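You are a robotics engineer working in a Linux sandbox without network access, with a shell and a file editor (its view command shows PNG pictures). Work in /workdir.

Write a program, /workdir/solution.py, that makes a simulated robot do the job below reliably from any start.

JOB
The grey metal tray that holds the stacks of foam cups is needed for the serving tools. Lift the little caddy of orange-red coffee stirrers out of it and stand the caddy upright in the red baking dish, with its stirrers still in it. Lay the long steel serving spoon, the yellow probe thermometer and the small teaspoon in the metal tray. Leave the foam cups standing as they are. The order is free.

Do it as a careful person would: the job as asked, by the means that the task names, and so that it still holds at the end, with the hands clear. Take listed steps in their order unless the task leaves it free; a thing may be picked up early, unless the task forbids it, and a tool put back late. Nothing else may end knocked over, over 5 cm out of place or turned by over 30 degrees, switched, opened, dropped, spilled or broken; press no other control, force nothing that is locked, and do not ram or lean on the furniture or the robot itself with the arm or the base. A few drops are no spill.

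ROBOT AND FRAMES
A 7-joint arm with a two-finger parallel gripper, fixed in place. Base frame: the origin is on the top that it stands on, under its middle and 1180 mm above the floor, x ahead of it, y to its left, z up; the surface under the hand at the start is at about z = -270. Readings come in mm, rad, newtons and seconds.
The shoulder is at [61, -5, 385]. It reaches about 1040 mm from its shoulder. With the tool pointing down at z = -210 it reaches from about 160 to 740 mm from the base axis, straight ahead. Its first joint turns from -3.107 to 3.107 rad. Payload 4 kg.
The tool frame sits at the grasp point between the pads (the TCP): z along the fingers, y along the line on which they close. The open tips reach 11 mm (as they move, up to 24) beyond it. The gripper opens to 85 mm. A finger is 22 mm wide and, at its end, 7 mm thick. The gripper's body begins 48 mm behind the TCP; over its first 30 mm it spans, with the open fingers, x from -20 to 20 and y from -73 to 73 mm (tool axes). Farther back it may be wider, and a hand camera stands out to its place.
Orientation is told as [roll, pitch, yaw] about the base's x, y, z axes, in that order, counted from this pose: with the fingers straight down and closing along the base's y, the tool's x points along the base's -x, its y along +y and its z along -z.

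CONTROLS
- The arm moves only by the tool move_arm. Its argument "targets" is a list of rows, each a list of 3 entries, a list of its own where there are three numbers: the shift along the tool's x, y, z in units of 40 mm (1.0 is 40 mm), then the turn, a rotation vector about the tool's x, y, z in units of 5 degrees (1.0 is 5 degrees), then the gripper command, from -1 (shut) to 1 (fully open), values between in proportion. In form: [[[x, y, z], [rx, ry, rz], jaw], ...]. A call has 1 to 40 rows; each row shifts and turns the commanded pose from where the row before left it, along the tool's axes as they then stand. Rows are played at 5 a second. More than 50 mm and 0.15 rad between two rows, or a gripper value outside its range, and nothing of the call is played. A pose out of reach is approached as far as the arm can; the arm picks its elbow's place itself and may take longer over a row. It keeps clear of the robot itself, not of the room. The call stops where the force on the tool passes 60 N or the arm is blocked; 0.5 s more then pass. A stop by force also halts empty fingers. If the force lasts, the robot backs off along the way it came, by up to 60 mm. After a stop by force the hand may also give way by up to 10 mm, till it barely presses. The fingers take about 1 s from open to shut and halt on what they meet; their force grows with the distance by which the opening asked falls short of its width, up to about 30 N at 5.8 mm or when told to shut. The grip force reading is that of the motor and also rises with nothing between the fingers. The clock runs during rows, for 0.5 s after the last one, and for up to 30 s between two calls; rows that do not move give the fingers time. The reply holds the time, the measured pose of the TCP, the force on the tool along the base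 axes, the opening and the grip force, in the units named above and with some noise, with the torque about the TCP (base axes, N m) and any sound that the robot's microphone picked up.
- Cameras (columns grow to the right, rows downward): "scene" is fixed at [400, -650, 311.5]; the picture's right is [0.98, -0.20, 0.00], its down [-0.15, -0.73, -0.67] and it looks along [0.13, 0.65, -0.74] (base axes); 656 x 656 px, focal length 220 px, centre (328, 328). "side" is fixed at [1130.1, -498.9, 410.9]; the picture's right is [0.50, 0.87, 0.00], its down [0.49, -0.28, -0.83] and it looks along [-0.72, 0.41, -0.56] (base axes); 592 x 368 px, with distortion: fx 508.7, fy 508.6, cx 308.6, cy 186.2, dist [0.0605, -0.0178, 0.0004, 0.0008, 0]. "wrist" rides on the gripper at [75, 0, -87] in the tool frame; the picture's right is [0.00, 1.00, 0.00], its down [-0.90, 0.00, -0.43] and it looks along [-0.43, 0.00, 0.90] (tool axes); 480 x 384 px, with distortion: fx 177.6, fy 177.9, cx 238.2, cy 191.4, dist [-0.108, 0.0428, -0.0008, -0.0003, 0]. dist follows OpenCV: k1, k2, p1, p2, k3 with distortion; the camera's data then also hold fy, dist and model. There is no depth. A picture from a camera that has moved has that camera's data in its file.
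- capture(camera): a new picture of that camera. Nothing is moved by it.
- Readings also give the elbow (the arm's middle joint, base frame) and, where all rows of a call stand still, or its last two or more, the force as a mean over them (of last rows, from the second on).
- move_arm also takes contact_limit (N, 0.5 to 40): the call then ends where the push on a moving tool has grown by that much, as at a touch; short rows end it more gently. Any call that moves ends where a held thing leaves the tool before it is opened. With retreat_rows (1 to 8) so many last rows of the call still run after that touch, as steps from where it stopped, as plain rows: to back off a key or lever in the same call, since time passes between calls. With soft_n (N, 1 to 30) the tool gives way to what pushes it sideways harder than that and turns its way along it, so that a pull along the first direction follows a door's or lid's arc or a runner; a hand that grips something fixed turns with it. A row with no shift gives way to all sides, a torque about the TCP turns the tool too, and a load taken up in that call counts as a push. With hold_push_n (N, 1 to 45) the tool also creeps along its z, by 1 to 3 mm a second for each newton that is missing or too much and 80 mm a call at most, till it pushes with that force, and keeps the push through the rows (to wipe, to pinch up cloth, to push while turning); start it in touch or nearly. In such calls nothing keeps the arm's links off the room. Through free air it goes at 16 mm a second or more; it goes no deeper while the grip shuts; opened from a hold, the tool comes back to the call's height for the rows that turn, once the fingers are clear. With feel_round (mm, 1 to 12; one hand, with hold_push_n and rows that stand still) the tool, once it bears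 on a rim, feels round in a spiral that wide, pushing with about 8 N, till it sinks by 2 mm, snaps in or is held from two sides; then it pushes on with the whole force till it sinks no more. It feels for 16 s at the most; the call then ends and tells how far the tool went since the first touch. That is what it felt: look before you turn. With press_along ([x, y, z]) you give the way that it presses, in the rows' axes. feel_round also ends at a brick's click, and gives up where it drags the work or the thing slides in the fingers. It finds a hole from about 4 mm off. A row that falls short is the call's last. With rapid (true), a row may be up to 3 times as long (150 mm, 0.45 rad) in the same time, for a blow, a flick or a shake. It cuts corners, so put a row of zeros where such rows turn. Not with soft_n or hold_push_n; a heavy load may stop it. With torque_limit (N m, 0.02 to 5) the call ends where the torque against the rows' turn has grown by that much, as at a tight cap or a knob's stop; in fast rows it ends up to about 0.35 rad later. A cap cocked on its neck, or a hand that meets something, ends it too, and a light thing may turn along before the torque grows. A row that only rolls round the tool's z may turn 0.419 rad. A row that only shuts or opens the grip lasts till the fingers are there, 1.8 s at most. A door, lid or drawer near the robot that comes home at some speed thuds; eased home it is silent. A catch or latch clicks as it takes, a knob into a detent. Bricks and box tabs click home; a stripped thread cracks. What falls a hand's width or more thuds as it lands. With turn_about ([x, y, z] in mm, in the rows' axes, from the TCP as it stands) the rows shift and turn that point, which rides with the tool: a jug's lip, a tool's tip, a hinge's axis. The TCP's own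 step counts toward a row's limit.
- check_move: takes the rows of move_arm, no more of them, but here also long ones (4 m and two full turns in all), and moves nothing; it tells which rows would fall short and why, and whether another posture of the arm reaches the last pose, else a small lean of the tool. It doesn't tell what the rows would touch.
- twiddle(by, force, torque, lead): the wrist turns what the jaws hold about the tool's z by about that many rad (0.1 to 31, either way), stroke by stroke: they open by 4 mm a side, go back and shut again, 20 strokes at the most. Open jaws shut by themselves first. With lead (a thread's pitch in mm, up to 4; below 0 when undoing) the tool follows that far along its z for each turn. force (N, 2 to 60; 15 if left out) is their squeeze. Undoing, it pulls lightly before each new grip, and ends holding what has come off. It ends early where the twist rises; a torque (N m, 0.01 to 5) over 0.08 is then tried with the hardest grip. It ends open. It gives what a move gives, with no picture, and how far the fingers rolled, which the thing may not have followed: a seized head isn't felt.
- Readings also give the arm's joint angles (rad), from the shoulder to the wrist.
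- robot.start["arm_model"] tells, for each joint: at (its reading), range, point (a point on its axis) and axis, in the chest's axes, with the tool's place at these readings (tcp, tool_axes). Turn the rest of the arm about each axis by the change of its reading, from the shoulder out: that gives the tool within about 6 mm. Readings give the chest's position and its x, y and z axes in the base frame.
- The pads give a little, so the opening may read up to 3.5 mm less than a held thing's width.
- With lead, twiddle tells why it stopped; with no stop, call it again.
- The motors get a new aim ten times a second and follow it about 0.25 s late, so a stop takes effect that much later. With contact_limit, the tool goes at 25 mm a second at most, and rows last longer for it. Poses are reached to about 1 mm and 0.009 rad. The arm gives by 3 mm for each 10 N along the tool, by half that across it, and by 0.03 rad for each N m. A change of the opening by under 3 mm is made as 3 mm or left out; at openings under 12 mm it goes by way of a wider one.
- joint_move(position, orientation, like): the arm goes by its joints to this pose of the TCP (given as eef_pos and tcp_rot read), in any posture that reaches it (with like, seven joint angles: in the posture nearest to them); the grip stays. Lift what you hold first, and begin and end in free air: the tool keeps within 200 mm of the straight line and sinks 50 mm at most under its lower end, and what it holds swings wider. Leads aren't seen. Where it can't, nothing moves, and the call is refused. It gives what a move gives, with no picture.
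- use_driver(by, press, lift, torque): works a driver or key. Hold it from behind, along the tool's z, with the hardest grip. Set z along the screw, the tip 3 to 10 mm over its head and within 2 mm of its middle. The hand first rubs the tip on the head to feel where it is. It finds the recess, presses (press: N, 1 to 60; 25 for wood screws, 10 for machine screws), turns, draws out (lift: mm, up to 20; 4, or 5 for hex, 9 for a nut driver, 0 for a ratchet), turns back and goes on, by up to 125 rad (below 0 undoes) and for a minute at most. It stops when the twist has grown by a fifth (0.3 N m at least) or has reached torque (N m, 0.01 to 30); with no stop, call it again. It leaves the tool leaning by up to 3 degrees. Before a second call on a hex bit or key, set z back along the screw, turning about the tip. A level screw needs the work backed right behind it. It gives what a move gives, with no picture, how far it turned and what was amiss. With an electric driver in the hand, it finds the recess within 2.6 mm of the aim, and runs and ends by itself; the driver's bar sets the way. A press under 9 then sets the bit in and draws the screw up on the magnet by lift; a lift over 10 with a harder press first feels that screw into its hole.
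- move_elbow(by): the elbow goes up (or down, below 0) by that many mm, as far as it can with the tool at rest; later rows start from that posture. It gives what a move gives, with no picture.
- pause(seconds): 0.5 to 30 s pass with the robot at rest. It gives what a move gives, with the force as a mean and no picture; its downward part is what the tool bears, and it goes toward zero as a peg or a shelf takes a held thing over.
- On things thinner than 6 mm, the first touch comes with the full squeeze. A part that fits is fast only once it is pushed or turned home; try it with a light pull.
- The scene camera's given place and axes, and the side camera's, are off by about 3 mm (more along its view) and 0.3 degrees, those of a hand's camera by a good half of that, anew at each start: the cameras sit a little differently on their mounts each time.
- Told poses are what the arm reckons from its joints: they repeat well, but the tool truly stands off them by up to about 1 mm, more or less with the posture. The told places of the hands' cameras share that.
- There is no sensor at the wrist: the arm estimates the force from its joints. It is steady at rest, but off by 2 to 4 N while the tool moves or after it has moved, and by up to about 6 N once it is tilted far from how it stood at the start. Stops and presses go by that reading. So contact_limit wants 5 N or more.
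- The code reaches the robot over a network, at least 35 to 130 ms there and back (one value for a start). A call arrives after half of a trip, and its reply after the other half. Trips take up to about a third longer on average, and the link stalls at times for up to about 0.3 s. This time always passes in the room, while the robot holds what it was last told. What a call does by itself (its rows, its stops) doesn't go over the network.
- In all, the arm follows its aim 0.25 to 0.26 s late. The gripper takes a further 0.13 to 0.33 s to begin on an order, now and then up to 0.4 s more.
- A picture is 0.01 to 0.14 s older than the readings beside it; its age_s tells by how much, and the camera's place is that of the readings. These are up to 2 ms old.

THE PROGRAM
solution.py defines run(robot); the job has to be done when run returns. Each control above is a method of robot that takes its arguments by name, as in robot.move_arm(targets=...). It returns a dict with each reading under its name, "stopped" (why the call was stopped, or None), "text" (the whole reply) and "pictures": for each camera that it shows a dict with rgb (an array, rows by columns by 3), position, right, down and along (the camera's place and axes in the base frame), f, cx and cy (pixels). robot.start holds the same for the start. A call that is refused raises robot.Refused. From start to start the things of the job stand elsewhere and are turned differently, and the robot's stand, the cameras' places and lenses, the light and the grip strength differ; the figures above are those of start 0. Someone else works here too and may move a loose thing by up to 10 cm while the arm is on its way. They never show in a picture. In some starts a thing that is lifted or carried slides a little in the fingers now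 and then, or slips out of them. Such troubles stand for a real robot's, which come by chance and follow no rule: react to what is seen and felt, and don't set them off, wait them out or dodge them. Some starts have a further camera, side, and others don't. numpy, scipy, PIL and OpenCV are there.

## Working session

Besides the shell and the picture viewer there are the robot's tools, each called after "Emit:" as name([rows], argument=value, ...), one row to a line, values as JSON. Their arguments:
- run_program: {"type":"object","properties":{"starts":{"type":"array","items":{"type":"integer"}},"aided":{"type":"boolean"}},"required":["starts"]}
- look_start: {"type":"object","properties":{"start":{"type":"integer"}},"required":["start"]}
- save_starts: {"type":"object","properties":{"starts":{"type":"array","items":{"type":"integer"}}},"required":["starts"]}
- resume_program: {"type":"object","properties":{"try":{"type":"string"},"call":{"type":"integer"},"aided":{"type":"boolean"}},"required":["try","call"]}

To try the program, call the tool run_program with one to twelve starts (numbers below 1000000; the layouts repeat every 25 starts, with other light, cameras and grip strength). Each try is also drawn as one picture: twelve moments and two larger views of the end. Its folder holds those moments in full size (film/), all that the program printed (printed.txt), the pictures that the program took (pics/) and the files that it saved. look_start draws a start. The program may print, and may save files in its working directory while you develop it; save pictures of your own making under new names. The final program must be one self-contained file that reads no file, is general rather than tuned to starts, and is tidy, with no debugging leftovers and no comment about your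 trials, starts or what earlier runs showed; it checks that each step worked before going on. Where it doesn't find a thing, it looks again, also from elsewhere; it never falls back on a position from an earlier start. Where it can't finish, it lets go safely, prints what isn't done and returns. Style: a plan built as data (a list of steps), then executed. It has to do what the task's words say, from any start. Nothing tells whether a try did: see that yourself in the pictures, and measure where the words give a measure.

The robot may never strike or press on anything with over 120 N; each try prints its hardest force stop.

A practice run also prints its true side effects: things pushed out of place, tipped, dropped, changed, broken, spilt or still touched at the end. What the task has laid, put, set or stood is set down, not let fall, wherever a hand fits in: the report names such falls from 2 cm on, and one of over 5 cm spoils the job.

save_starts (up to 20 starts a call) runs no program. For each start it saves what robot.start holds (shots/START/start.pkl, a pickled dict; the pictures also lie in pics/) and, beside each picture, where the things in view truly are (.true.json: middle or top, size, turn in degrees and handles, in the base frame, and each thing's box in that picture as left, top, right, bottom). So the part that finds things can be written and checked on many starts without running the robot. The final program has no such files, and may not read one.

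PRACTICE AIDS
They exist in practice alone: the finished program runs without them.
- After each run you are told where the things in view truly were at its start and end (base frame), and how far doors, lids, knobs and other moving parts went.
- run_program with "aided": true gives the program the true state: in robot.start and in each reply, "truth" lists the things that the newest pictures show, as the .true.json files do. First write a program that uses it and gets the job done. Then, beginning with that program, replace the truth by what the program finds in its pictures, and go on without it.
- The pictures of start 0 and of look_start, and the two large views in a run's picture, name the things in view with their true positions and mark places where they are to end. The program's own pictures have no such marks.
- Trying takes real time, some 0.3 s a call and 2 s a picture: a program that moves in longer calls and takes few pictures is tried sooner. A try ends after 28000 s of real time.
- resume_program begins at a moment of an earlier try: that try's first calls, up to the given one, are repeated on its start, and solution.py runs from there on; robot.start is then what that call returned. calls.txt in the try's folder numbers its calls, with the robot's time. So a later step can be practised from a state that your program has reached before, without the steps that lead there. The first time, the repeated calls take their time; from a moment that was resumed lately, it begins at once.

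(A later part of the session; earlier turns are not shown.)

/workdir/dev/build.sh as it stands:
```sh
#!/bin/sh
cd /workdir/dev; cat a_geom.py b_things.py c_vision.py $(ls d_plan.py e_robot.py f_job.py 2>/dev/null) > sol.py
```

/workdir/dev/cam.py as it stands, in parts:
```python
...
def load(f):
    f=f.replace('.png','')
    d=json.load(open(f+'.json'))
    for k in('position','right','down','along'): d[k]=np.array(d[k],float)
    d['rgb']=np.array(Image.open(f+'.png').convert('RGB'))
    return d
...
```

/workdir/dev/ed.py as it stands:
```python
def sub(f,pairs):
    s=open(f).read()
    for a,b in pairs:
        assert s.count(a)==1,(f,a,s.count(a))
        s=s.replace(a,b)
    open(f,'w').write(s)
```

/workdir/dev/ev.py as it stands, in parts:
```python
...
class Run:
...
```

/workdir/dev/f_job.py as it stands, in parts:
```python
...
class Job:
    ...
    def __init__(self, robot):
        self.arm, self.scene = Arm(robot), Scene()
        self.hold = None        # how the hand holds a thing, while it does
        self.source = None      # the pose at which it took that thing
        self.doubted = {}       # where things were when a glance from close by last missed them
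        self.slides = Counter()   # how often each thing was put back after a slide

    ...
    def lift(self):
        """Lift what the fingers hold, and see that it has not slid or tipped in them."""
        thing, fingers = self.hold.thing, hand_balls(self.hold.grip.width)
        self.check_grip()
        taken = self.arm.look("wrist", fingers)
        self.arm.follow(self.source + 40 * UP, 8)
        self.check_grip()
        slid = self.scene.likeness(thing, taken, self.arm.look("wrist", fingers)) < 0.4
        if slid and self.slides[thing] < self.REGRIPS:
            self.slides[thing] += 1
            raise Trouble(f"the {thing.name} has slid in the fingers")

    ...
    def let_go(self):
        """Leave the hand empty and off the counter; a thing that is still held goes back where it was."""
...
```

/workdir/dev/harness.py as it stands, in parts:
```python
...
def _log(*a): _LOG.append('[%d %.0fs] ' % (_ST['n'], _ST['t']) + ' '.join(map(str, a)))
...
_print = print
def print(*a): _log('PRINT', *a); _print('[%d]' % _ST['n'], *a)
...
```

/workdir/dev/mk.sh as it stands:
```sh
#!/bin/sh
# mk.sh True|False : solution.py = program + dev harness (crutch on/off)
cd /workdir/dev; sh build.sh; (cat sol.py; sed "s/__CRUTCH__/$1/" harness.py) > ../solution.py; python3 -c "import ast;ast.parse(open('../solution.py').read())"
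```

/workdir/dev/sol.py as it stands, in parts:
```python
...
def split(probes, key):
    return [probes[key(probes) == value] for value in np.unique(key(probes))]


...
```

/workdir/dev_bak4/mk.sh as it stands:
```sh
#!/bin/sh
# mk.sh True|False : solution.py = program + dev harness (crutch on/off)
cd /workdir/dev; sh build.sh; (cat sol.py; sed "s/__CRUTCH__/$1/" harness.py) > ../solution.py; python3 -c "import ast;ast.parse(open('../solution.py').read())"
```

Emit:
run_program(starts=[866,257,244,819,146,159,701,171], aided=true)

```text
start 866: the program ran to its end; ended at 323 s after 198 calls; force stops 0; side effects: none; picture: runs/037_start866/film.png
truly, at the start (base frame, mm): stirrer caddy middle [546.0, 6.0, -243.0], turned 45.0 degrees; dish top [368.0, 269.0, -265.0], turned 45.0 degrees; serving spoon middle [261.0, 433.0, -259.0], turned 71.0 degrees; galvanised cup tray top [525.0, -69.0, -267.0], turned 45.0 degrees; probe thermometer middle [741.0, 146.0, -260.0], turned -102.0 degrees; teaspoon middle [544.0, 175.0, -263.0], turned -41.0 degrees; baking dish middle [368.0, 269.0, -241.0], turned 45.0 degrees
truly, at the end (base frame, mm): stirrer caddy middle [365.0, 269.0, -242.0], turned 60.0 degrees; dish top [368.0, 269.0, -265.0], turned 45.0 degrees; serving spoon middle [438.0, -81.0, -255.0], turned -33.0 degrees; galvanised cup tray top [525.0, -69.0, -267.0], turned 45.0 degrees; probe thermometer middle [532.0, 8.0, -256.0], turned 135.0 degrees; teaspoon middle [436.0, -9.0, -259.0], turned -45.0 degrees; coffee stirrer middle [366.0, 255.0, -227.0], turned 60.0 degrees; coffee stirrer middle [372.0, 265.0, -227.0], turned 60.0 degrees; coffee stirrer middle [360.0, 244.0, -227.0], turned 60.0 degrees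; coffee stirrer middle [378.0, 276.0, -227.0], turned 60.0 degrees; coffee stirrer middle [384.0, 286.0, -227.0], turned 60.0 degrees; baking dish middle [368.0, 269.0, -241.0], turned 45.0 degrees
truly, parts that move: probe thermometer on button slides from 0 (shut) to 4 (open) mm: -0 at the start, -0 to -0 on the way, -0 at the end; tea towel drawer slides from 0 (shut) to 400 (open) mm: 0 at the start, 0 to 0 on the way, 0 at the end; spoon drawer slides from 0 (shut) to 400 (open) mm: 0 at the start, 0 to 0 on the way, 0 at the end
[198] The job is done.
bad 0 calls 198 sim 323 cpu 107

start 257: the program ran to its end; ended at 410 s after 235 calls; force stops 0; side effects: none; picture: runs/037_start257/film.png
truly, at the start (base frame, mm): stirrer caddy middle [390.0, -281.0, -243.0], turned 0.0 degrees; dish top [437.0, 46.0, -265.0], turned 179.0 degrees; serving spoon middle [474.0, 230.0, -259.0], turned -158.0 degrees; galvanised cup tray top [322.0, -320.0, -267.0], turned 0.0 degrees; probe thermometer middle [619.0, -355.0, -260.0], turned 30.0 degrees; teaspoon middle [674.0, -190.0, -263.0], turned 174.0 degrees; baking dish middle [437.0, 46.0, -241.0], turned 179.0 degrees
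truly, at the end (base frame, mm): stirrer caddy middle [438.0, 46.0, -242.0], turned 29.0 degrees; dish top [437.0, 46.0, -265.0], turned 179.0 degrees; serving spoon middle [327.0, -269.0, -255.0], turned 108.0 degrees; galvanised cup tray top [322.0, -320.0, -267.0], turned 0.0 degrees; probe thermometer middle [257.0, -286.0, -256.0], turned -78.0 degrees; teaspoon middle [399.0, -294.0, -259.0], turned 90.0 degrees; coffee stirrer middle [431.0, 33.0, -227.0], turned 29.0 degrees; coffee stirrer middle [442.0, 39.0, -227.0], turned 29.0 degrees; coffee stirrer middle [421.0, 27.0, -227.0], turned 29.0 degrees; coffee stirrer middle [452.0, 44.0, -227.0], turned 29.0 degrees; coffee stirrer middle [463.0, 50.0, -227.0], turned 29.0 degrees; baking dish middle [437.0, 46.0, -241.0], turned 179.0 degrees
truly, parts that move: probe thermometer on button slides from 0 (shut) to 4 (open) mm: -0 at the start, -0 to -0 on the way, -0 at the end; spoon drawer slides from 0 (shut) to 400 (open) mm: 0 at the start, 0 to 0 on the way, 0 at the end
[91] serving spoon: stopped in row 6: the held thing left the tool; the commanded pose is now the measured one
[100] serving spoon: the serving spoon does not show where it was
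[235] The job is done.
bad 1 calls 235 sim 410 cpu 130

start 244: the program ran to its end; ended at 391 s after 229 calls; force stops 0; side effects: none; picture: runs/037_start244/film.png
truly, at the start (base frame, mm): stirrer caddy middle [243.0, -297.0, -243.0], turned 174.0 degrees; dish top [384.0, 110.0, -265.0], turned -175.0 degrees; serving spoon middle [358.0, 393.0, -259.0], turned 67.0 degrees; galvanised cup tray top [315.0, -266.0, -267.0], turned 174.0 degrees; probe thermometer middle [583.0, -225.0, -260.0], turned 81.0 degrees; teaspoon middle [650.0, -255.0, -263.0], turned -91.0 degrees; foam cup middle [414.0, -131.0, 42.0], turned 174.0 degrees; foam cup middle [414.0, -131.0, 25.0], turned 174.0 degrees; foam cup middle [414.0, -131.0, 9.0], turned 174.0 degrees; foam cup middle [414.0, -131.0, -8.0], turned 174.0 degrees; foam cup middle [414.0, -131.0, -24.0], turned 174.0 degrees; foam cup middle [414.0, -131.0, -41.0], turned 174.0 degrees; foam cup middle [414.0, -131.0, -57.0], turned 174.0 degrees; foam cup middle [414.0, -131.0, -73.0], turned 174.0 degrees; foam cup middle [414.0, -131.0, -90.0], turned 174.0 degrees; foam cup middle [329.0, -132.0, -24.0], turned 174.0 degrees
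truly, at the end (base frame, mm): stirrer caddy middle [384.0, 110.0, -242.0], turned -130.0 degrees; dish top [384.0, 110.0, -265.0], turned -175.0 degrees; serving spoon middle [307.0, -311.0, -255.0], turned -78.0 degrees; galvanised cup tray top [315.0, -266.0, -267.0], turned 174.0 degrees; probe thermometer middle [378.0, -334.0, -256.0], turned 96.0 degrees; teaspoon middle [257.0, -344.0, -259.0], turned -96.0 degrees; foam cup middle [414.0, -131.0, 42.0], turned 174.0 degrees; foam cup middle [414.0, -131.0, 25.0], turned 174.0 degrees; foam cup middle [414.0, -131.0, 9.0], turned 174.0 degrees; foam cup middle [414.0, -131.0, -8.0], turned 174.0 degrees; foam cup middle [329.0, -132.0, -24.0], turned 174.0 degrees; foam cup middle [414.0, -131.0, -24.0], turned 174.0 degrees; foam cup middle [329.0, -132.0, -40.0], turned 174.0 degrees; foam cup middle [414.0, -131.0, -41.0], turned 174.0 degrees; foam cup middle [329.0, -132.0, -57.0], turned 174.0 degrees; foam cup middle [414.0, -131.0, -57.0], turned 174.0 degrees
truly, parts that move: probe thermometer on button slides from 0 (shut) to 4 (open) mm: -0 at the start, -0 to -0 on the way, -0 at the end; serving spoon drawer slides from 0 (shut) to 400 (open) mm: 0 at the start, 0 to 0 on the way, 0 at the end; tea towel drawer slides from 0 (shut) to 400 (open) mm: 0 at the start, 0 to 0 on the way, 0 at the end; spoon drawer slides from 0 (shut) to 400 (open) mm: 0 at the start, 0 to 0 on the way, 0 at the end
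[229] The job is done.
bad 0 calls 229 sim 391 cpu 121

start 819: the program ran to its end; ended at 405 s after 233 calls; force stops 0; side effects: none; picture: runs/037_start819/film.png
truly, at the start (base frame, mm): stirrer caddy middle [243.0, -297.0, -243.0], turned 174.0 degrees; dish top [384.0, 110.0, -265.0], turned -175.0 degrees; serving spoon middle [358.0, 393.0, -259.0], turned 67.0 degrees; galvanised cup tray top [315.0, -266.0, -267.0], turned 174.0 degrees; probe thermometer middle [583.0, -225.0, -260.0], turned 81.0 degrees; teaspoon middle [650.0, -255.0, -263.0], turned -91.0 degrees; foam cup middle [414.0, -131.0, 42.0], turned 174.0 degrees; foam cup middle [414.0, -131.0, 25.0], turned 174.0 degrees; foam cup middle [414.0, -131.0, 9.0], turned 174.0 degrees; foam cup middle [414.0, -131.0, -8.0], turned 174.0 degrees; foam cup middle [414.0, -131.0, -24.0], turned 174.0 degrees; foam cup middle [414.0, -131.0, -41.0], turned 174.0 degrees; foam cup middle [329.0, -132.0, -24.0], turned 174.0 degrees; foam cup middle [414.0, -131.0, -57.0], turned 174.0 degrees; foam cup middle [329.0, -132.0, -40.0], turned 174.0 degrees; foam cup middle [414.0, -131.0, -73.0], turned 174.0 degrees
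truly, at the end (base frame, mm): stirrer caddy middle [383.0, 112.0, -242.0], turned -175.0 degrees; dish top [384.0, 110.0, -265.0], turned -175.0 degrees; serving spoon middle [308.0, -309.0, -255.0], turned -78.0 degrees; galvanised cup tray top [315.0, -266.0, -267.0], turned 174.0 degrees; probe thermometer middle [380.0, -311.0, -256.0], turned 95.0 degrees; teaspoon middle [262.0, -362.0, -259.0], turned -97.0 degrees; foam cup middle [414.0, -131.0, 42.0], turned 174.0 degrees; foam cup middle [414.0, -131.0, 25.0], turned 174.0 degrees; foam cup middle [414.0, -131.0, 9.0], turned 174.0 degrees; foam cup middle [414.0, -131.0, -8.0], turned 174.0 degrees; foam cup middle [329.0, -132.0, -24.0], turned 174.0 degrees; foam cup middle [414.0, -131.0, -24.0], turned 174.0 degrees; foam cup middle [329.0, -132.0, -40.0], turned 174.0 degrees; foam cup middle [414.0, -131.0, -41.0], turned 174.0 degrees; foam cup middle [329.0, -132.0, -57.0], turned 174.0 degrees; foam cup middle [414.0, -131.0, -57.0], turned 174.0 degrees
truly, parts that move: probe thermometer on button slides from 0 (shut) to 4 (open) mm: -0 at the start, -0 to -0 on the way, -0 at the end; serving spoon drawer slides from 0 (shut) to 400 (open) mm: 0 at the start, 0 to 0 on the way, 0 at the end; tea towel drawer slides from 0 (shut) to 400 (open) mm: 0 at the start, 0 to 0 on the way, 0 at the end; spoon drawer slides from 0 (shut) to 400 (open) mm: 0 at the start, 0 to 0 on the way, 0 at the end
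[233] The job is done.
bad 0 calls 233 sim 405 cpu 119

start 146: the program ran to its end; ended at 358 s after 216 calls; force stops 0; side effects: none; picture: runs/037_start146/film.png
truly, at the start (base frame, mm): stirrer caddy middle [560.0, 616.0, 27.0], turned 135.0 degrees; dish top [123.0, 451.0, 5.0], turned 22.0 degrees; serving spoon middle [309.0, 121.0, 11.0], turned 61.0 degrees; galvanised cup tray top [635.0, 595.0, 3.0], turned 135.0 degrees; probe thermometer middle [237.0, 652.0, 10.0], turned -38.0 degrees; teaspoon middle [458.0, 704.0, 7.0], turned -163.0 degrees; baking dish middle [123.0, 451.0, 29.0], turned 22.0 degrees; probe thermometer on button middle [307.0, 596.0, 28.0], slid to -0.0 (shut 0.0, open 4.0)
truly, at the end (base frame, mm): stirrer caddy middle [122.0, 451.0, 28.0], turned 172.0 degrees; dish top [123.0, 451.0, 5.0], turned 22.0 degrees; serving spoon middle [592.0, 554.0, 15.0], turned -175.0 degrees; galvanised cup tray top [635.0, 595.0, 3.0], turned 135.0 degrees; probe thermometer middle [633.0, 490.0, 14.0], turned -153.0 degrees; teaspoon middle [588.0, 646.0, 11.0], turned -138.0 degrees; coffee stirrer middle [146.0, 456.0, 43.0], turned 172.0 degrees; coffee stirrer middle [134.0, 458.0, 43.0], turned 172.0 degrees; coffee stirrer middle [123.0, 459.0, 43.0], turned 172.0 degrees; coffee stirrer middle [111.0, 461.0, 43.0], turned 172.0 degrees; coffee stirrer middle [99.0, 463.0, 43.0], turned 172.0 degrees; baking dish middle [123.0, 451.0, 29.0], turned 22.0 degrees
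truly, parts that move: probe thermometer on button slides from 0 (shut) to 4 (open) mm: -0 at the start, -0 to -0 on the way, -0 at the end; tea towel drawer slides from 0 (shut) to 400 (open) mm: 0 at the start, 0 to 0 on the way, 0 at the end; spoon drawer slides from 0 (shut) to 400 (open) mm: 0 at the start, 0 to 0 on the way, 0 at the end
[209] The job is done.
bad 5 calls 209 sim 358 cpu 114

start 159: the program ran to its end; ended at 421 s after 243 calls; force stops 0; side effects: none; picture: runs/037_start159/film.png
truly, at the start (base frame, mm): stirrer caddy middle [390.0, -281.0, -243.0], turned 0.0 degrees; dish top [450.0, 30.0, -265.0], turned 0.0 degrees; serving spoon middle [536.0, 289.0, -259.0], turned 152.0 degrees; galvanised cup tray top [322.0, -320.0, -267.0], turned 0.0 degrees; probe thermometer middle [610.0, -290.0, -260.0], turned 90.0 degrees; teaspoon middle [669.0, -217.0, -263.0], turned -83.0 degrees; foam cup middle [238.0, -465.0, 42.0], turned 0.0 degrees; foam cup middle [238.0, -465.0, 25.0], turned 0.0 degrees; foam cup middle [238.0, -465.0, 9.0], turned 0.0 degrees; foam cup middle [238.0, -465.0, -8.0], turned 0.0 degrees; foam cup middle [323.0, -455.0, -24.0], turned 0.0 degrees; foam cup middle [238.0, -465.0, -24.0], turned 0.0 degrees; foam cup middle [323.0, -455.0, -40.0], turned 0.0 degrees; foam cup middle [238.0, -465.0, -41.0], turned 0.0 degrees; foam cup middle [323.0, -455.0, -57.0], turned 0.0 degrees; foam cup middle [238.0, -465.0, -57.0], turned 0.0 degrees
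truly, at the end (base frame, mm): stirrer caddy middle [448.0, 29.0, -242.0], turned 16.0 degrees; dish top [450.0, 30.0, -265.0], turned 0.0 degrees; serving spoon middle [327.0, -272.0, -255.0], turned 108.0 degrees; galvanised cup tray top [322.0, -320.0, -267.0], turned 0.0 degrees; probe thermometer middle [391.0, -265.0, -256.0], turned 96.0 degrees; teaspoon middle [263.0, -317.0, -259.0], turned -90.0 degrees; coffee stirrer middle [439.0, 17.0, -227.0], turned 16.0 degrees; coffee stirrer middle [428.0, 14.0, -227.0], turned 16.0 degrees; coffee stirrer middle [451.0, 21.0, -227.0], turned 16.0 degrees; coffee stirrer middle [462.0, 24.0, -227.0], turned 16.0 degrees; coffee stirrer middle [474.0, 27.0, -227.0], turned 16.0 degrees; baking dish middle [450.0, 30.0, -241.0], turned 0.0 degrees
truly, parts that move: probe thermometer on button slides from 0 (shut) to 4 (open) mm: -0 at the start, -0 to -0 on the way, -0 at the end; tea towel drawer slides from 0 (shut) to 400 (open) mm: 0 at the start, 0 to 0 on the way, 0 at the end; serving spoon drawer slides from 0 (shut) to 400 (open) mm: 0 at the start, 0 to 0 on the way, 0 at the end; spoon drawer slides from 0 (shut) to 400 (open) mm: 0 at the start, 0 to 0 on the way, 0 at the end
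[83] serving spoon: the serving spoon does not show where it was
[103] serving spoon: the held thing left the tool; the commanded pose is now the measured one
[119] serving spoon: the fingers do not hold the serving spoon
[243] The job is done.
bad 0 calls 243 sim 421 cpu 133

start 701: the program ran to its end; ended at 379 s after 215 calls; force stops 0; side effects: none; picture: runs/037_start701/film.png
truly, at the start (base frame, mm): stirrer caddy middle [803.0, 3.0, 27.0], turned 91.0 degrees; dish top [492.0, 179.0, 5.0], turned -86.0 degrees; serving spoon middle [291.0, -78.0, 11.0], turned -116.0 degrees; galvanised cup tray top [843.0, -64.0, 3.0], turned 91.0 degrees; probe thermometer middle [827.0, 293.0, 10.0], turned 114.0 degrees; teaspoon middle [684.0, 269.0, 7.0], turned -80.0 degrees; dotted succulent pot middle [801.0, -330.0, 370.0], turned 103.0 degrees
truly, at the end (base frame, mm): stirrer caddy middle [494.0, 181.0, 28.0], turned 94.0 degrees; dish top [492.0, 179.0, 5.0], turned -86.0 degrees; serving spoon middle [795.0, -89.0, 15.0], turned -17.0 degrees; galvanised cup tray top [843.0, -64.0, 3.0], turned 91.0 degrees; probe thermometer middle [794.0, 0.0, 14.0], turned 1.0 degrees; teaspoon middle [733.0, -114.0, 11.0], turned 165.0 degrees; coffee stirrer middle [502.0, 193.0, 43.0], turned 94.0 degrees; coffee stirrer middle [503.0, 181.0, 43.0], turned 94.0 degrees; coffee stirrer middle [501.0, 205.0, 43.0], turned 94.0 degrees; coffee stirrer middle [504.0, 169.0, 43.0], turned 94.0 degrees; coffee stirrer middle [504.0, 157.0, 43.0], turned 94.0 degrees; baking dish middle [492.0, 179.0, 29.0], turned -86.0 degrees
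truly, parts that move: probe thermometer on button slides from 0 (shut) to 4 (open) mm: -0 at the start, -0 to -0 on the way, -0 at the end; tea towel drawer slides from 0 (shut) to 400 (open) mm: 0 at the start, 0 to 0 on the way, 0 at the end; spoon drawer slides from 0 (shut) to 400 (open) mm: 0 at the start, 0 to 0 on the way, 0 at the end
[150] teaspoon: the held thing left the tool; the commanded pose is now the measured one
[215] The job is done.
bad 0 calls 215 sim 379 cpu 102

start 171: the program ran to its end; ended at 335 s after 194 calls; force stops 0; side effects: none; picture: runs/037_start171/film.png
truly, at the start (base frame, mm): stirrer caddy middle [560.0, 616.0, 27.0], turned 135.0 degrees; dish top [123.0, 451.0, 5.0], turned 22.0 degrees; serving spoon middle [309.0, 121.0, 11.0], turned 61.0 degrees; galvanised cup tray top [635.0, 595.0, 3.0], turned 135.0 degrees; probe thermometer middle [237.0, 652.0, 10.0], turned -39.0 degrees; teaspoon middle [458.0, 704.0, 7.0], turned -164.0 degrees; dotted succulent pot middle [799.0, 333.0, 370.0], turned 148.0 degrees; wooden succulent box middle [245.0, -221.0, 359.0], turned 135.0 degrees
truly, at the end (base frame, mm): stirrer caddy middle [125.0, 453.0, 28.0], turned 173.0 degrees; dish top [123.0, 451.0, 5.0], turned 22.0 degrees; serving spoon middle [588.0, 552.0, 15.0], turned -175.0 degrees; galvanised cup tray top [635.0, 595.0, 3.0], turned 135.0 degrees; probe thermometer middle [644.0, 485.0, 14.0], turned -148.0 degrees; teaspoon middle [580.0, 647.0, 11.0], turned -135.0 degrees; coffee stirrer middle [150.0, 458.0, 43.0], turned 173.0 degrees; coffee stirrer middle [138.0, 460.0, 43.0], turned 173.0 degrees; coffee stirrer middle [126.0, 461.0, 43.0], turned 173.0 degrees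; coffee stirrer middle [114.0, 463.0, 43.0], turned 173.0 degrees; coffee stirrer middle [102.0, 464.0, 43.0], turned 173.0 degrees; baking dish middle [123.0, 451.0, 29.0], turned 22.0 degrees
truly, parts that move: probe thermometer on button slides from 0 (shut) to 4 (open) mm: -0 at the start, -0 to -0 on the way, -0 at the end; tea towel drawer slides from 0 (shut) to 400 (open) mm: 0 at the start, 0 to 0 on the way, 0 at the end; spoon drawer slides from 0 (shut) to 400 (open) mm: 0 at the start, 0 to 0 on the way, 0 at the end
[192] The job is done.
bad 0 calls 192 sim 335 cpu 95
```

```bash
cd /workdir && cp final_v2.py solution.py; for d in runs/037_*; do echo == $d; grep -h "likeness\|PRINT" $d/log.txt | cut -c1-130; done
```

```text
== runs/037_start146
[34 76s] likeness stirrer caddy 0.86 tz (66.0, 0)
[89 175s] likeness serving spoon 0.82 tz (50.0, 6)
[129 242s] likeness probe thermometer 0.82 tz (51.0, 0)
[162 291s] likeness teaspoon 0.79 tz (46.0, 6)
[209 358s] PRINT The job is done.
== runs/037_start159
[60 117s] likeness stirrer caddy 0.88 tz (-204.0, 0)
[83 154s] PRINT serving spoon: the serving spoon does not show where it was
[101 187s] likeness serving spoon 0.89 tz (-218.0, 8)
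[103 193s] PRINT serving spoon: the held thing left the tool; the commanded pose is now the measured one
[119 226s] PRINT serving spoon: the fingers do not hold the serving spoon
[136 254s] likeness serving spoon 0.84 tz (-219.0, 9)
[167 304s] likeness probe thermometer 0.82 tz (-221.0, 0)
[197 352s] likeness teaspoon 0.83 tz (-223.0, 9)
[243 421s] PRINT The job is done.
== runs/037_start171
[39 84s] likeness stirrer caddy 0.83 tz (65.0, 0)
[75 145s] likeness serving spoon 0.77 tz (51.0, 6)
[113 209s] likeness probe thermometer 0.84 tz (49.0, 0)
[144 259s] likeness teaspoon 0.79 tz (46.0, 1)
[192 335s] PRINT The job is done.
== runs/037_start244
[62 119s] likeness stirrer caddy 0.88 tz (-203.0, 1)
[99 179s] likeness serving spoon 0.94 tz (-219.0, 1)
[142 254s] likeness probe thermometer 0.85 tz (-217.0, 0)
[171 298s] likeness teaspoon 0.81 tz (-224.0, 3)
[229 391s] PRINT The job is done.
== runs/037_start257
[62 119s] likeness stirrer caddy 0.70 tz (-203.0, 0)
[91 166s] PRINT serving spoon: stopped in row 6: the held thing left the tool; the commanded pose is now the measured one
[100 183s] PRINT serving spoon: the serving spoon does not show where it was
[117 214s] likeness serving spoon 0.88 tz (-218.0, 3)
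[151 274s] likeness probe thermometer 0.88 tz (-219.0, 0)
[191 343s] likeness teaspoon 0.86 tz (-223.0, 4)
[235 410s] PRINT The job is done.
== runs/037_start701
[36 82s] likeness stirrer caddy 0.77 tz (66.0, 0)
[69 136s] likeness serving spoon 0.40 tz (50.0, 1)
[115 219s] likeness probe thermometer 0.95 tz (49.0, 0)
[148 273s] likeness teaspoon 0.76 tz (48.0, 18)
[150 276s] PRINT teaspoon: the held thing left the tool; the commanded pose is now the measured one
[169 311s] likeness teaspoon 0.62 tz (46.0, 13)
[215 379s] PRINT The job is done.
== runs/037_start819
[61 120s] likeness stirrer caddy 0.97 tz (-209.0, 0)
[98 183s] likeness serving spoon 0.90 tz (-218.0, 6)
[140 258s] likeness probe thermometer 0.82 tz (-220.0, 0)
[174 310s] likeness teaspoon 0.92 tz (-223.0, 7)
[233 405s] PRINT The job is done.
== runs/037_start866
[61 114s] likeness stirrer caddy 0.75 tz (-203.0, 1)
[90 159s] likeness serving spoon 0.95 tz (-220.0, 4)
[126 220s] likeness probe thermometer 0.86 tz (-221.0, 0)
[157 267s] likeness teaspoon 0.81 tz (-223.0, 0)
[198 323s] PRINT The job is done.
```

```bash
cd /workdir/dev && cat ev.py | head -40; cat > carry.py <<'E'
import pickle,glob,sys,numpy as np
import sol as S
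N={t.name:t for t in (S.CADDY,*S.UTENSILS)}
for d in sorted(glob.glob('../runs/%s_*'%sys.argv[1])):
    rec,_=pickle.load(open(d+'/rec.pkl','rb')); o=[]; last=None
    for r in rec:
        h=r['hold']
        if h and r['cam']=='wrist' and h[0] in r['tz']:
            key=(h[0],tuple(h[1])); z,t=r['tz'][h[0]]; dz=z-r['pose'][2]
            if key!=last: o.append('| %s(x%.0f,f%d,l%.1f,r%.1f)'%(h[0].split()[-1][:6],h[1][0],h[1][3]>2,h[1][4],h[1][5])); z0=dz; last=key
            o.append('%.0f/%d'%(dz-z0,t))
    print(d.split('start')[-1],*o)
E
python3 carry.py 037; grep -n "likeness serving" -B8 ../runs/037_start701/log.txt | cut -c1-140; ls ../runs/037_start701/pics | grep -E "^0[5-9].*wrist.png" | tr '\n' ' '
```

```text
# offline access to recorded runs
import sol as S,pickle,glob,numpy as np,cam,os
TH={t.name:t for t in (S.TRAY,S.DISH,S.CADDY,S.SERVING_SPOON,S.THERMOMETER,S.TEASPOON,S.WOODEN_SPOON)}
class Run:
    def __init__(s,name):
        s.name=name;s.dir='/workdir/runs/'+name
        rec,s.ev=pickle.load(open(s.dir+'/rec.pkl','rb'));s.rec={r['n']:r for r in rec};s.cache={}
        fs=[f for f in sorted(glob.glob(s.dir+'/pics/*.png'),key=lambda f:int(os.path.basename(f).split('_')[0])) if '/000_' not in f];assert len(fs)==len(rec),(name,len(fs),len(rec))
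        for r,f in zip(rec,fs): r['file']=f;assert r['cam'] in f
    def pic(s,n):
        r=s.rec[n];return cam.load(r['file'])
    def view(s,n):
        if n not in s.cache:
            r=s.rec[n];s.cache[n]=S.View(s.pic(n),S.carried(r['pose'][None],r['balls'] if 'balls' in r else S.hand_balls(round(min(r['opening'],85))))[0])
        return s.cache[n]
    def scene(s,e):
        sc=S.Scene();sc.level=e['level'];sc.counter=np.load(s.dir+'/counter.npy') if os.path.exists(s.dir+'/counter.npy') else e['counter'];sc.places={TH[k]:v for k,v in e['places'].items()};return sc
    def truth(s,e): return s.rec[max(e['views'])]['truth'] if e['views'] else {}
def runs(pat='00[78]*'): return [Run(os.path.basename(os.path.dirname(f))) for f in sorted(glob.glob(f'/workdir/runs/{pat}/rec.pkl'))]
def err(th,p,t):
    m=np.pi if th is S.DISH else 2*np.pi
    return np.r_[S.relative(t,p[:2]),np.degrees((p[2]-t[2]+m/2)%m-m/2)]
def fe(e): return '(%4.0f %4.0f %4.0f)'%tuple(e)
146 | caddy(x0,f1,l0.3,r0.0) 0/0 -1/0 -3/2 | spoon(x20,f0,l-0.3,r-0.2) 0/6 -0/6 -3/8 | thermo(x50,f1,l0.1,r0.0) 0/0 0/0 2/5 2/5 | teaspo(x9,f1,l0.5,r0.1) 0/7 -0/6 -0/10 -0/10
159 | caddy(x-0,f1,l-0.1,r0.0) 0/0 0/0 0/0 | spoon(x15,f1,l-0.0,r0.0) 0/8 1/8 | spoon(x19,f1,l0.2,r-0.2) 0/9 -0/9 0/3 | thermo(x46,f1,l-0.1,r0.0) 0/0 -0/0 -0/0 -0/0 | teaspo(x-4,f0,l0.2,r0.0) 0/9 0/9 0/6 0/6
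171 | caddy(x0,f1,l0.3,r0.0) 0/0 -1/0 -0/0 | spoon(x20,f0,l-0.3,r-0.2) 0/6 1/6 0/3 | thermo(x50,f1,l0.1,r0.0) 0/0 -1/0 1/0 -0/0 | teaspo(x9,f1,l0.5,r0.1) 0/1 0/1 0/4 0/4
244 | caddy(x-0,f0,l0.1,r0.0) 0/0 -0/1 -6/2 | spoon(x15,f0,l-0.0,r0.0) 0/1 -0/1 1/1 | thermo(x46,f1,l-0.1,r0.0) 0/0 0/0 0/0 -1/0 | teaspo(x-2,f0,l0.1,r0.0) 0/3 0/3 0/5 0/5
257 | caddy(x-0,f1,l-0.1,r0.0) 0/0 -0/0 -6/1 | spoon(x15,f1,l-0.0,r0.0) 0/9 1/3 1/3 1/5 | thermo(x43,f0,l0.3,r-0.1) 0/0 0/0 1/3 0/3 | teaspo(x2,f1,l0.1,r0.0) 0/4 0/4 0/1 0/1
701 | caddy(x0,f1,l0.2,r0.0) 0/0 -1/0 -0/0 | spoon(x8,f0,l0.4,r0.0) 0/0 0/1 1/5 | thermo(x43,f0,l0.3,r0.0) 0/0 -0/0 1/0 1/0 | teaspo(x-2,f0,l0.1,r0.0) 0/18 1/18 | teaspo(x9,f1,l0.5,r0.0) 0/13 -0/13 0/13 0/13
819 | caddy(x-2,f1,l-0.1,r0.0) 0/0 0/0 -3/0 | spoon(x15,f0,l-0.0,r0.0) 0/6 0/6 -0/6 | thermo(x46,f1,l-0.1,r0.0) 0/0 1/0 1/4 1/4 | teaspo(x0,f0,l-0.0,r0.1) 0/7 0/7 -0/2 -0/2
866 | caddy(x-0,f1,l-0.1,r0.0) 0/0 -1/1 -3/2 | spoon(x15,f0,l-0.0,r0.0) 0/4 0/4 1/3 | thermo(x50,f1,l0.1,r-0.1) 0/0 -0/0 -0/8 -0/8 | teaspo(x0,f0,l-0.0,r0.0) 0/0 0/0 0/0 0/0
63-[61 125s] hop 0.22 (288 -85 72)(-2.03 0.40 0.00) w 84.7 F (0 -0 1) q (0.4 0.9 0.5 2.4 -0.0 0.1 -2.1)  
64-[62 125s] still_there serving spoon 1 r 1.00 score 0.45 err (0.6 0.8 -0.6) tz (11.0, 0) 0.1s 
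65-[63 127s] move 3  (288 -85 72)(-2.03 0.40 0.00) w 37.7 F (0 -0 1) q (0.4 0.9 0.5 2.4 -0.0 0.1 -2.1)  
66-[64 130s] move 17 6 (288 -85 25)(-2.04 0.40 0.00) w 37.7 F (0 -0 1) q (0.4 1.0 0.4 2.4 -0.1 -0.0 -2.1) stopped in row 14: the force on th
67-[64 130s] touched -5.0 level -0.6
68-[65 132s] move 2  (287 -86 27)(-2.03 0.41 -0.00) w 37.7 F (-0 -0 0) q (0.4 1.0 0.4 2.4 -0.1 0.0 -2.1)  
69-[66 134s] move 3  (287 -85 28)(-2.03 0.41 -0.00) w 9.6 F (-0 -0 -0) q (0.4 1.0 0.4 2.4 -0.1 0.0 -2.1)  
70-[68 136s] move 6  (287 -85 67)(-2.03 0.40 0.00) w 9.6 F (0 -1 -1) q (0.4 0.9 0.5 2.4 -0.1 0.1 -2.0)  
71:[69 136s] likeness serving spoon 0.40 tz (50.0, 1)
053_wrist.png 062_wrist.png 063_wrist.png 070_wrist.png 076_wrist.png 082_wrist.png 085_wrist.png 096_wrist.png 
```

```bash
cd /workdir/dev && rm -f /tmp/m.png && python3 - <<'E'
from ev import *
import cv2
t=[]
for name,ns in (('037_start701',(67,69)),('037_start701',(167,169)),('037_start257',(60,62)),('037_start146',(87,89))):
    R=Run(name); t.append(np.vstack([cv2.imread(R.rec[n]['file'])[:,60:420] for n in ns]))
cv2.imwrite('/tmp/m.png',np.hstack(t))
E
```

```text
(no output)
```

View /tmp/m.png

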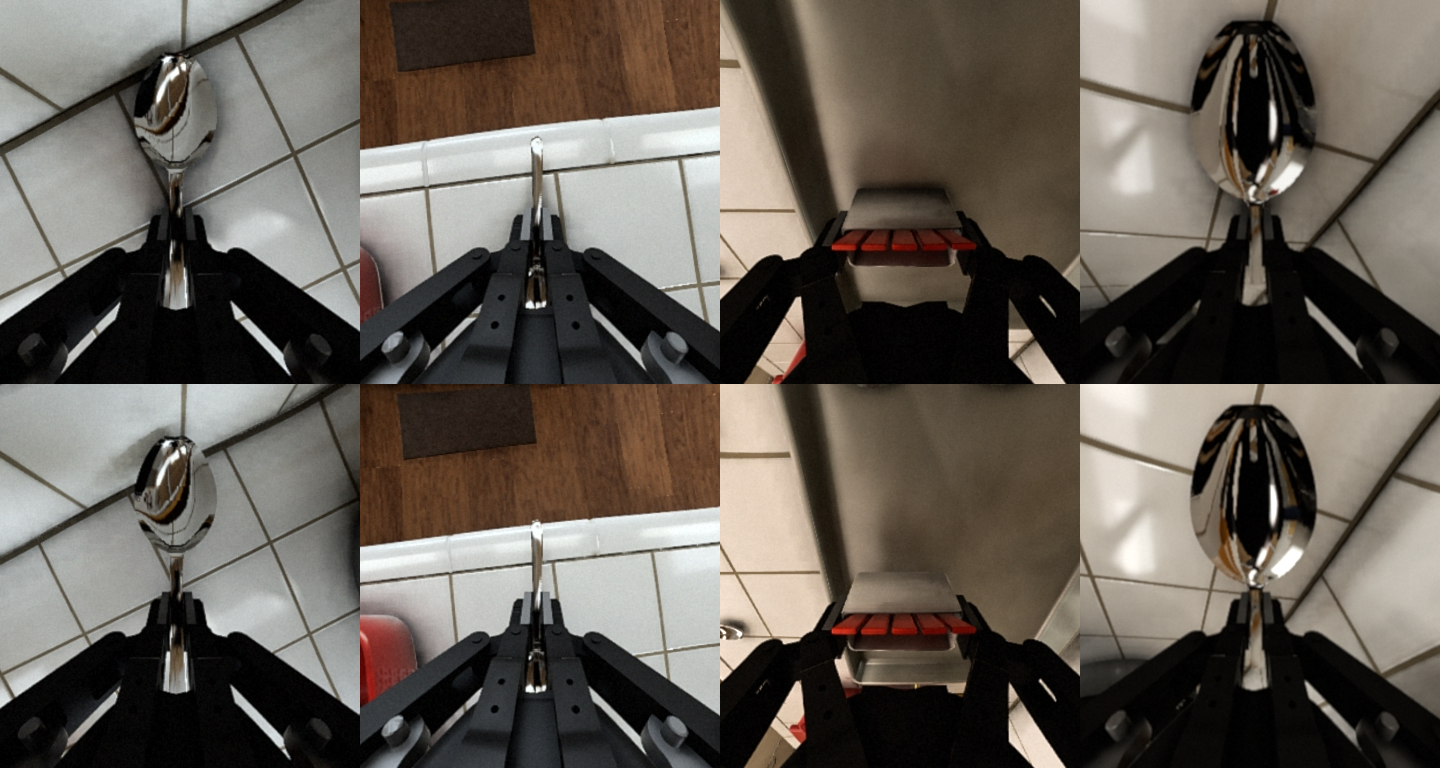

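```bash
cd /workdir/dev && python3 - <<'E'
from ed import sub
sub('f_job.py',[('fingers)) < 0.4','fingers)) < 0.3'),
('''        self.hold = None        # how the hand holds a thing, while it does
        self.source = None      # the pose at which it took that thing
        self.doubted = {}       # where things were when a glance from close by last missed them
''','''        self.hold = None          # how the hand holds a thing, while it does
        self.source = None        # the pose at which it took that thing
        self.doubted = {}         # where things were when a glance from close by last missed them
''')])
E
cat > cycles.py <<'E'

# ======================= DEV: many lifts =======================
Job.ATTEMPTS = Job.REPEATS = Job.REGRIPS = 40
_put, _count = Job.put_in, Counter()
def print(*a):
    _log('PRINT', *a)
    if 'done' in a[0]: _print(*a)
def put_in(self, container, pose):
    th = self.hold.thing; _count[th] += 1
    if _count[th] <= 14: return self.let_go()
    return _put(self, container, pose)
Job.put_in = put_in
E
sh mk.sh False && cat cycles.py >> ../solution.py
```

```text
(no output)
```

Emit:
run_program(starts=[866,159,257,701,153], aided=true)

```text
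start 866: the program ran to its end; ended at 2245 s after 1434 calls; force stops 0; side effects: stirrer was pushed out of place; stirrer was pushed out of place; stirrer was pushed out of place; picture: runs/038_start866/film.png
truly, at the start (base frame, mm): stirrer caddy middle [546.0, 6.0, -243.0], turned 45.0 degrees; dish top [368.0, 269.0, -265.0], turned 45.0 degrees; serving spoon middle [261.0, 433.0, -259.0], turned 71.0 degrees; galvanised cup tray top [525.0, -69.0, -267.0], turned 45.0 degrees; probe thermometer middle [741.0, 146.0, -260.0], turned -102.0 degrees; teaspoon middle [544.0, 175.0, -263.0], turned -41.0 degrees; baking dish middle [368.0, 269.0, -241.0], turned 45.0 degrees
truly, at the end (base frame, mm): stirrer caddy middle [367.0, 268.0, -242.0], turned 60.0 degrees; dish top [368.0, 269.0, -265.0], turned 45.0 degrees; serving spoon middle [438.0, -79.0, -255.0], turned -33.0 degrees; galvanised cup tray top [525.0, -69.0, -267.0], turned 45.0 degrees; probe thermometer middle [534.0, 6.0, -256.0], turned 135.0 degrees; teaspoon middle [437.0, -10.0, -259.0], turned -48.0 degrees; coffee stirrer middle [354.0, 263.0, -227.0], turned 60.0 degrees; coffee stirrer middle [360.0, 273.0, -227.0], turned 60.0 degrees; coffee stirrer middle [367.0, 285.0, -227.0], turned 60.0 degrees; coffee stirrer middle [362.0, 242.0, -227.0], turned 60.0 degrees; coffee stirrer middle [387.0, 285.0, -227.0], turned 60.0 degrees; baking dish middle [368.0, 269.0, -241.0], turned 45.0 degrees
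truly, parts that move: probe thermometer on button slides from 0 (shut) to 4 (open) mm: -0 at the start, -0 to -0 on the way, -0 at the end; tea towel drawer slides from 0 (shut) to 400 (open) mm: 0 at the start, 0 to 0 on the way, 0 at the end; spoon drawer slides from 0 (shut) to 400 (open) mm: 0 at the start, 0 to 0 on the way, 0 at the end
The job is done.
bad 4 calls 1434 sim 2245 cpu 395

start 159: the program ran to its end; ended at 2151 s after 1339 calls; force stops 0; side effects: none; picture: runs/038_start159/film.png
truly, at the start (base frame, mm): stirrer caddy middle [390.0, -281.0, -243.0], turned 0.0 degrees; dish top [450.0, 30.0, -265.0], turned 0.0 degrees; serving spoon middle [536.0, 289.0, -259.0], turned 152.0 degrees; galvanised cup tray top [322.0, -320.0, -267.0], turned 0.0 degrees; probe thermometer middle [610.0, -290.0, -260.0], turned 90.0 degrees; teaspoon middle [669.0, -217.0, -263.0], turned -83.0 degrees; foam cup middle [238.0, -465.0, 42.0], turned 0.0 degrees; foam cup middle [238.0, -465.0, 25.0], turned 0.0 degrees; foam cup middle [238.0, -465.0, 9.0], turned 0.0 degrees; foam cup middle [238.0, -465.0, -8.0], turned 0.0 degrees; foam cup middle [323.0, -455.0, -24.0], turned 0.0 degrees; foam cup middle [238.0, -465.0, -24.0], turned 0.0 degrees; foam cup middle [323.0, -455.0, -40.0], turned 0.0 degrees; foam cup middle [238.0, -465.0, -41.0], turned 0.0 degrees; foam cup middle [323.0, -455.0, -57.0], turned 0.0 degrees; foam cup middle [238.0, -465.0, -57.0], turned 0.0 degrees
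truly, at the end (base frame, mm): stirrer caddy middle [450.0, 29.0, -242.0], turned 16.0 degrees; dish top [450.0, 30.0, -265.0], turned 0.0 degrees; serving spoon middle [328.0, -273.0, -255.0], turned 108.0 degrees; galvanised cup tray top [322.0, -320.0, -267.0], turned 0.0 degrees; probe thermometer middle [391.0, -271.0, -256.0], turned 96.0 degrees; teaspoon middle [264.0, -308.0, -259.0], turned -88.0 degrees; coffee stirrer middle [441.0, 17.0, -227.0], turned 16.0 degrees; coffee stirrer middle [430.0, 14.0, -227.0], turned 16.0 degrees; coffee stirrer middle [452.0, 21.0, -227.0], turned 16.0 degrees; coffee stirrer middle [464.0, 24.0, -227.0], turned 16.0 degrees; coffee stirrer middle [476.0, 27.0, -227.0], turned 16.0 degrees; baking dish middle [450.0, 30.0, -241.0], turned 0.0 degrees
truly, parts that move: probe thermometer on button slides from 0 (shut) to 4 (open) mm: -0 at the start, -0 to -0 on the way, -0 at the end; tea towel drawer slides from 0 (shut) to 400 (open) mm: 0 at the start, 0 to 0 on the way, 0 at the end; serving spoon drawer slides from 0 (shut) to 400 (open) mm: 0 at the start, 0 to 0 on the way, 0 at the end; spoon drawer slides from 0 (shut) to 400 (open) mm: 0 at the start, 0 to 0 on the way, 0 at the end
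The job is done.
bad 0 calls 1339 sim 2151 cpu 384

start 257: the program ran to its end; ended at 2209 s after 1398 calls; force stops 0; side effects: none; picture: runs/038_start257/film.png
truly, at the start (base frame, mm): stirrer caddy middle [390.0, -281.0, -243.0], turned 0.0 degrees; dish top [437.0, 46.0, -265.0], turned 179.0 degrees; serving spoon middle [474.0, 230.0, -259.0], turned -158.0 degrees; galvanised cup tray top [322.0, -320.0, -267.0], turned 0.0 degrees; probe thermometer middle [619.0, -355.0, -260.0], turned 30.0 degrees; teaspoon middle [674.0, -190.0, -263.0], turned 174.0 degrees; baking dish middle [437.0, 46.0, -241.0], turned 179.0 degrees
truly, at the end (base frame, mm): stirrer caddy middle [437.0, 47.0, -242.0], turned 29.0 degrees; dish top [437.0, 46.0, -265.0], turned 179.0 degrees; serving spoon middle [330.0, -270.0, -255.0], turned 105.0 degrees; galvanised cup tray top [322.0, -320.0, -267.0], turned 0.0 degrees; probe thermometer middle [263.0, -283.0, -256.0], turned -78.0 degrees; teaspoon middle [400.0, -294.0, -259.0], turned 88.0 degrees; coffee stirrer middle [432.0, 34.0, -227.0], turned 29.0 degrees; coffee stirrer middle [442.0, 40.0, -227.0], turned 29.0 degrees; coffee stirrer middle [422.0, 29.0, -227.0], turned 29.0 degrees; coffee stirrer middle [453.0, 46.0, -227.0], turned 29.0 degrees; coffee stirrer middle [463.0, 52.0, -227.0], turned 29.0 degrees; baking dish middle [437.0, 46.0, -241.0], turned 179.0 degrees
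truly, parts that move: probe thermometer on button slides from 0 (shut) to 4 (open) mm: -0 at the start, -0 to -0 on the way, -0 at the end; spoon drawer slides from 0 (shut) to 400 (open) mm: 0 at the start, 0 to 0 on the way, 0 at the end
The job is done.
bad 3 calls 1398 sim 2209 cpu 395

start 701: the program ran to its end; ended at 2230 s after 1326 calls; force stops 0; side effects: none; picture: runs/038_start701/film.png
truly, at the start (base frame, mm): stirrer caddy middle [803.0, 3.0, 27.0], turned 91.0 degrees; dish top [492.0, 179.0, 5.0], turned -86.0 degrees; serving spoon middle [291.0, -78.0, 11.0], turned -116.0 degrees; galvanised cup tray top [843.0, -64.0, 3.0], turned 91.0 degrees; probe thermometer middle [827.0, 293.0, 10.0], turned 114.0 degrees; teaspoon middle [684.0, 269.0, 7.0], turned -80.0 degrees; dotted succulent pot middle [801.0, -330.0, 370.0], turned 103.0 degrees
truly, at the end (base frame, mm): stirrer caddy middle [807.0, 12.0, 27.0], turned 90.0 degrees; dish top [492.0, 179.0, 5.0], turned -86.0 degrees; serving spoon middle [790.0, -87.0, 15.0], turned -17.0 degrees; galvanised cup tray top [843.0, -64.0, 3.0], turned 91.0 degrees; probe thermometer middle [767.0, -25.0, 14.0], turned 163.0 degrees; teaspoon middle [738.0, -115.0, 11.0], turned 166.0 degrees; baking dish middle [492.0, 179.0, 29.0], turned -86.0 degrees
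truly, parts that move: tea towel drawer slides from 0 (shut) to 400 (open) mm: 0 at the start, 0 to 0 on the way, 0 at the end; probe thermometer on button slides from 0 (shut) to 4 (open) mm: -0 at the start, -0 to -0 on the way, -0 at the end; spoon drawer slides from 0 (shut) to 400 (open) mm: 0 at the start, 0 to 0 on the way, 0 at the end
Not done: stand the stirrer caddy in the baking dish (the stirrer caddy is not in the baking dish)
bad 1 calls 1326 sim 2230 cpu 424

start 153: the program ran to its end; ended at 2153 s after 1365 calls; force stops 0; side effects: none; picture: runs/038_start153/film.png
truly, at the start (base frame, mm): stirrer caddy middle [390.0, -331.0, -243.0], turned 0.0 degrees; dish top [592.0, 3.0, -265.0], turned -2.0 degrees; serving spoon middle [491.0, 351.0, -259.0], turned 33.0 degrees; galvanised cup tray top [322.0, -370.0, -267.0], turned 0.0 degrees; probe thermometer middle [628.0, -487.0, -260.0], turned 90.0 degrees; teaspoon middle [592.0, -296.0, -263.0], turned 58.0 degrees; coffee stirrer middle [414.0, -340.0, -228.0], turned 0.0 degrees; coffee stirrer middle [402.0, -340.0, -228.0], turned 0.0 degrees; baking dish middle [592.0, 3.0, -241.0], turned -2.0 degrees; coffee stirrer middle [390.0, -340.0, -228.0], turned 0.0 degrees; foam cup middle [408.0, -505.0, -106.0], turned 0.0 degrees; foam cup middle [323.0, -505.0, -24.0], turned 0.0 degrees; coffee stirrer middle [378.0, -340.0, -228.0], turned 0.0 degrees; coffee stirrer middle [366.0, -340.0, -228.0], turned 0.0 degrees; foam cup middle [323.0, -505.0, -40.0], turned 0.0 degrees; foam cup middle [408.0, -505.0, -122.0], turned 0.0 degrees
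truly, at the end (base frame, mm): stirrer caddy middle [593.0, 6.0, -242.0], turned -1.0 degrees; dish top [592.0, 3.0, -265.0], turned -2.0 degrees; serving spoon middle [256.0, -314.0, -255.0], turned -81.0 degrees; galvanised cup tray top [322.0, -370.0, -267.0], turned 0.0 degrees; probe thermometer middle [386.0, -323.0, -256.0], turned 90.0 degrees; teaspoon middle [305.0, -273.0, -259.0], turned -94.0 degrees; coffee stirrer middle [568.0, -2.0, -227.0], turned -1.0 degrees; coffee stirrer middle [581.0, -2.0, -227.0], turned -1.0 degrees; coffee stirrer middle [594.0, -2.0, -227.0], turned -1.0 degrees; coffee stirrer middle [605.0, -3.0, -227.0], turned -2.0 degrees; coffee stirrer middle [617.0, -3.0, -227.0], turned -1.0 degrees; baking dish middle [592.0, 3.0, -241.0], turned -2.0 degrees
truly, parts that move: probe thermometer on button slides from 0 (shut) to 4 (open) mm: -0 at the start, -0 to -0 on the way, -0 at the end; tea towel drawer slides from 0 (shut) to 400 (open) mm: 0 at the start, 0 to 0 on the way, 0 at the end; spoon drawer slides from 0 (shut) to 400 (open) mm: 0 at the start, 0 to 0 on the way, 0 at the end
The job is done.
bad 1 calls 1365 sim 2153 cpu 368
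```

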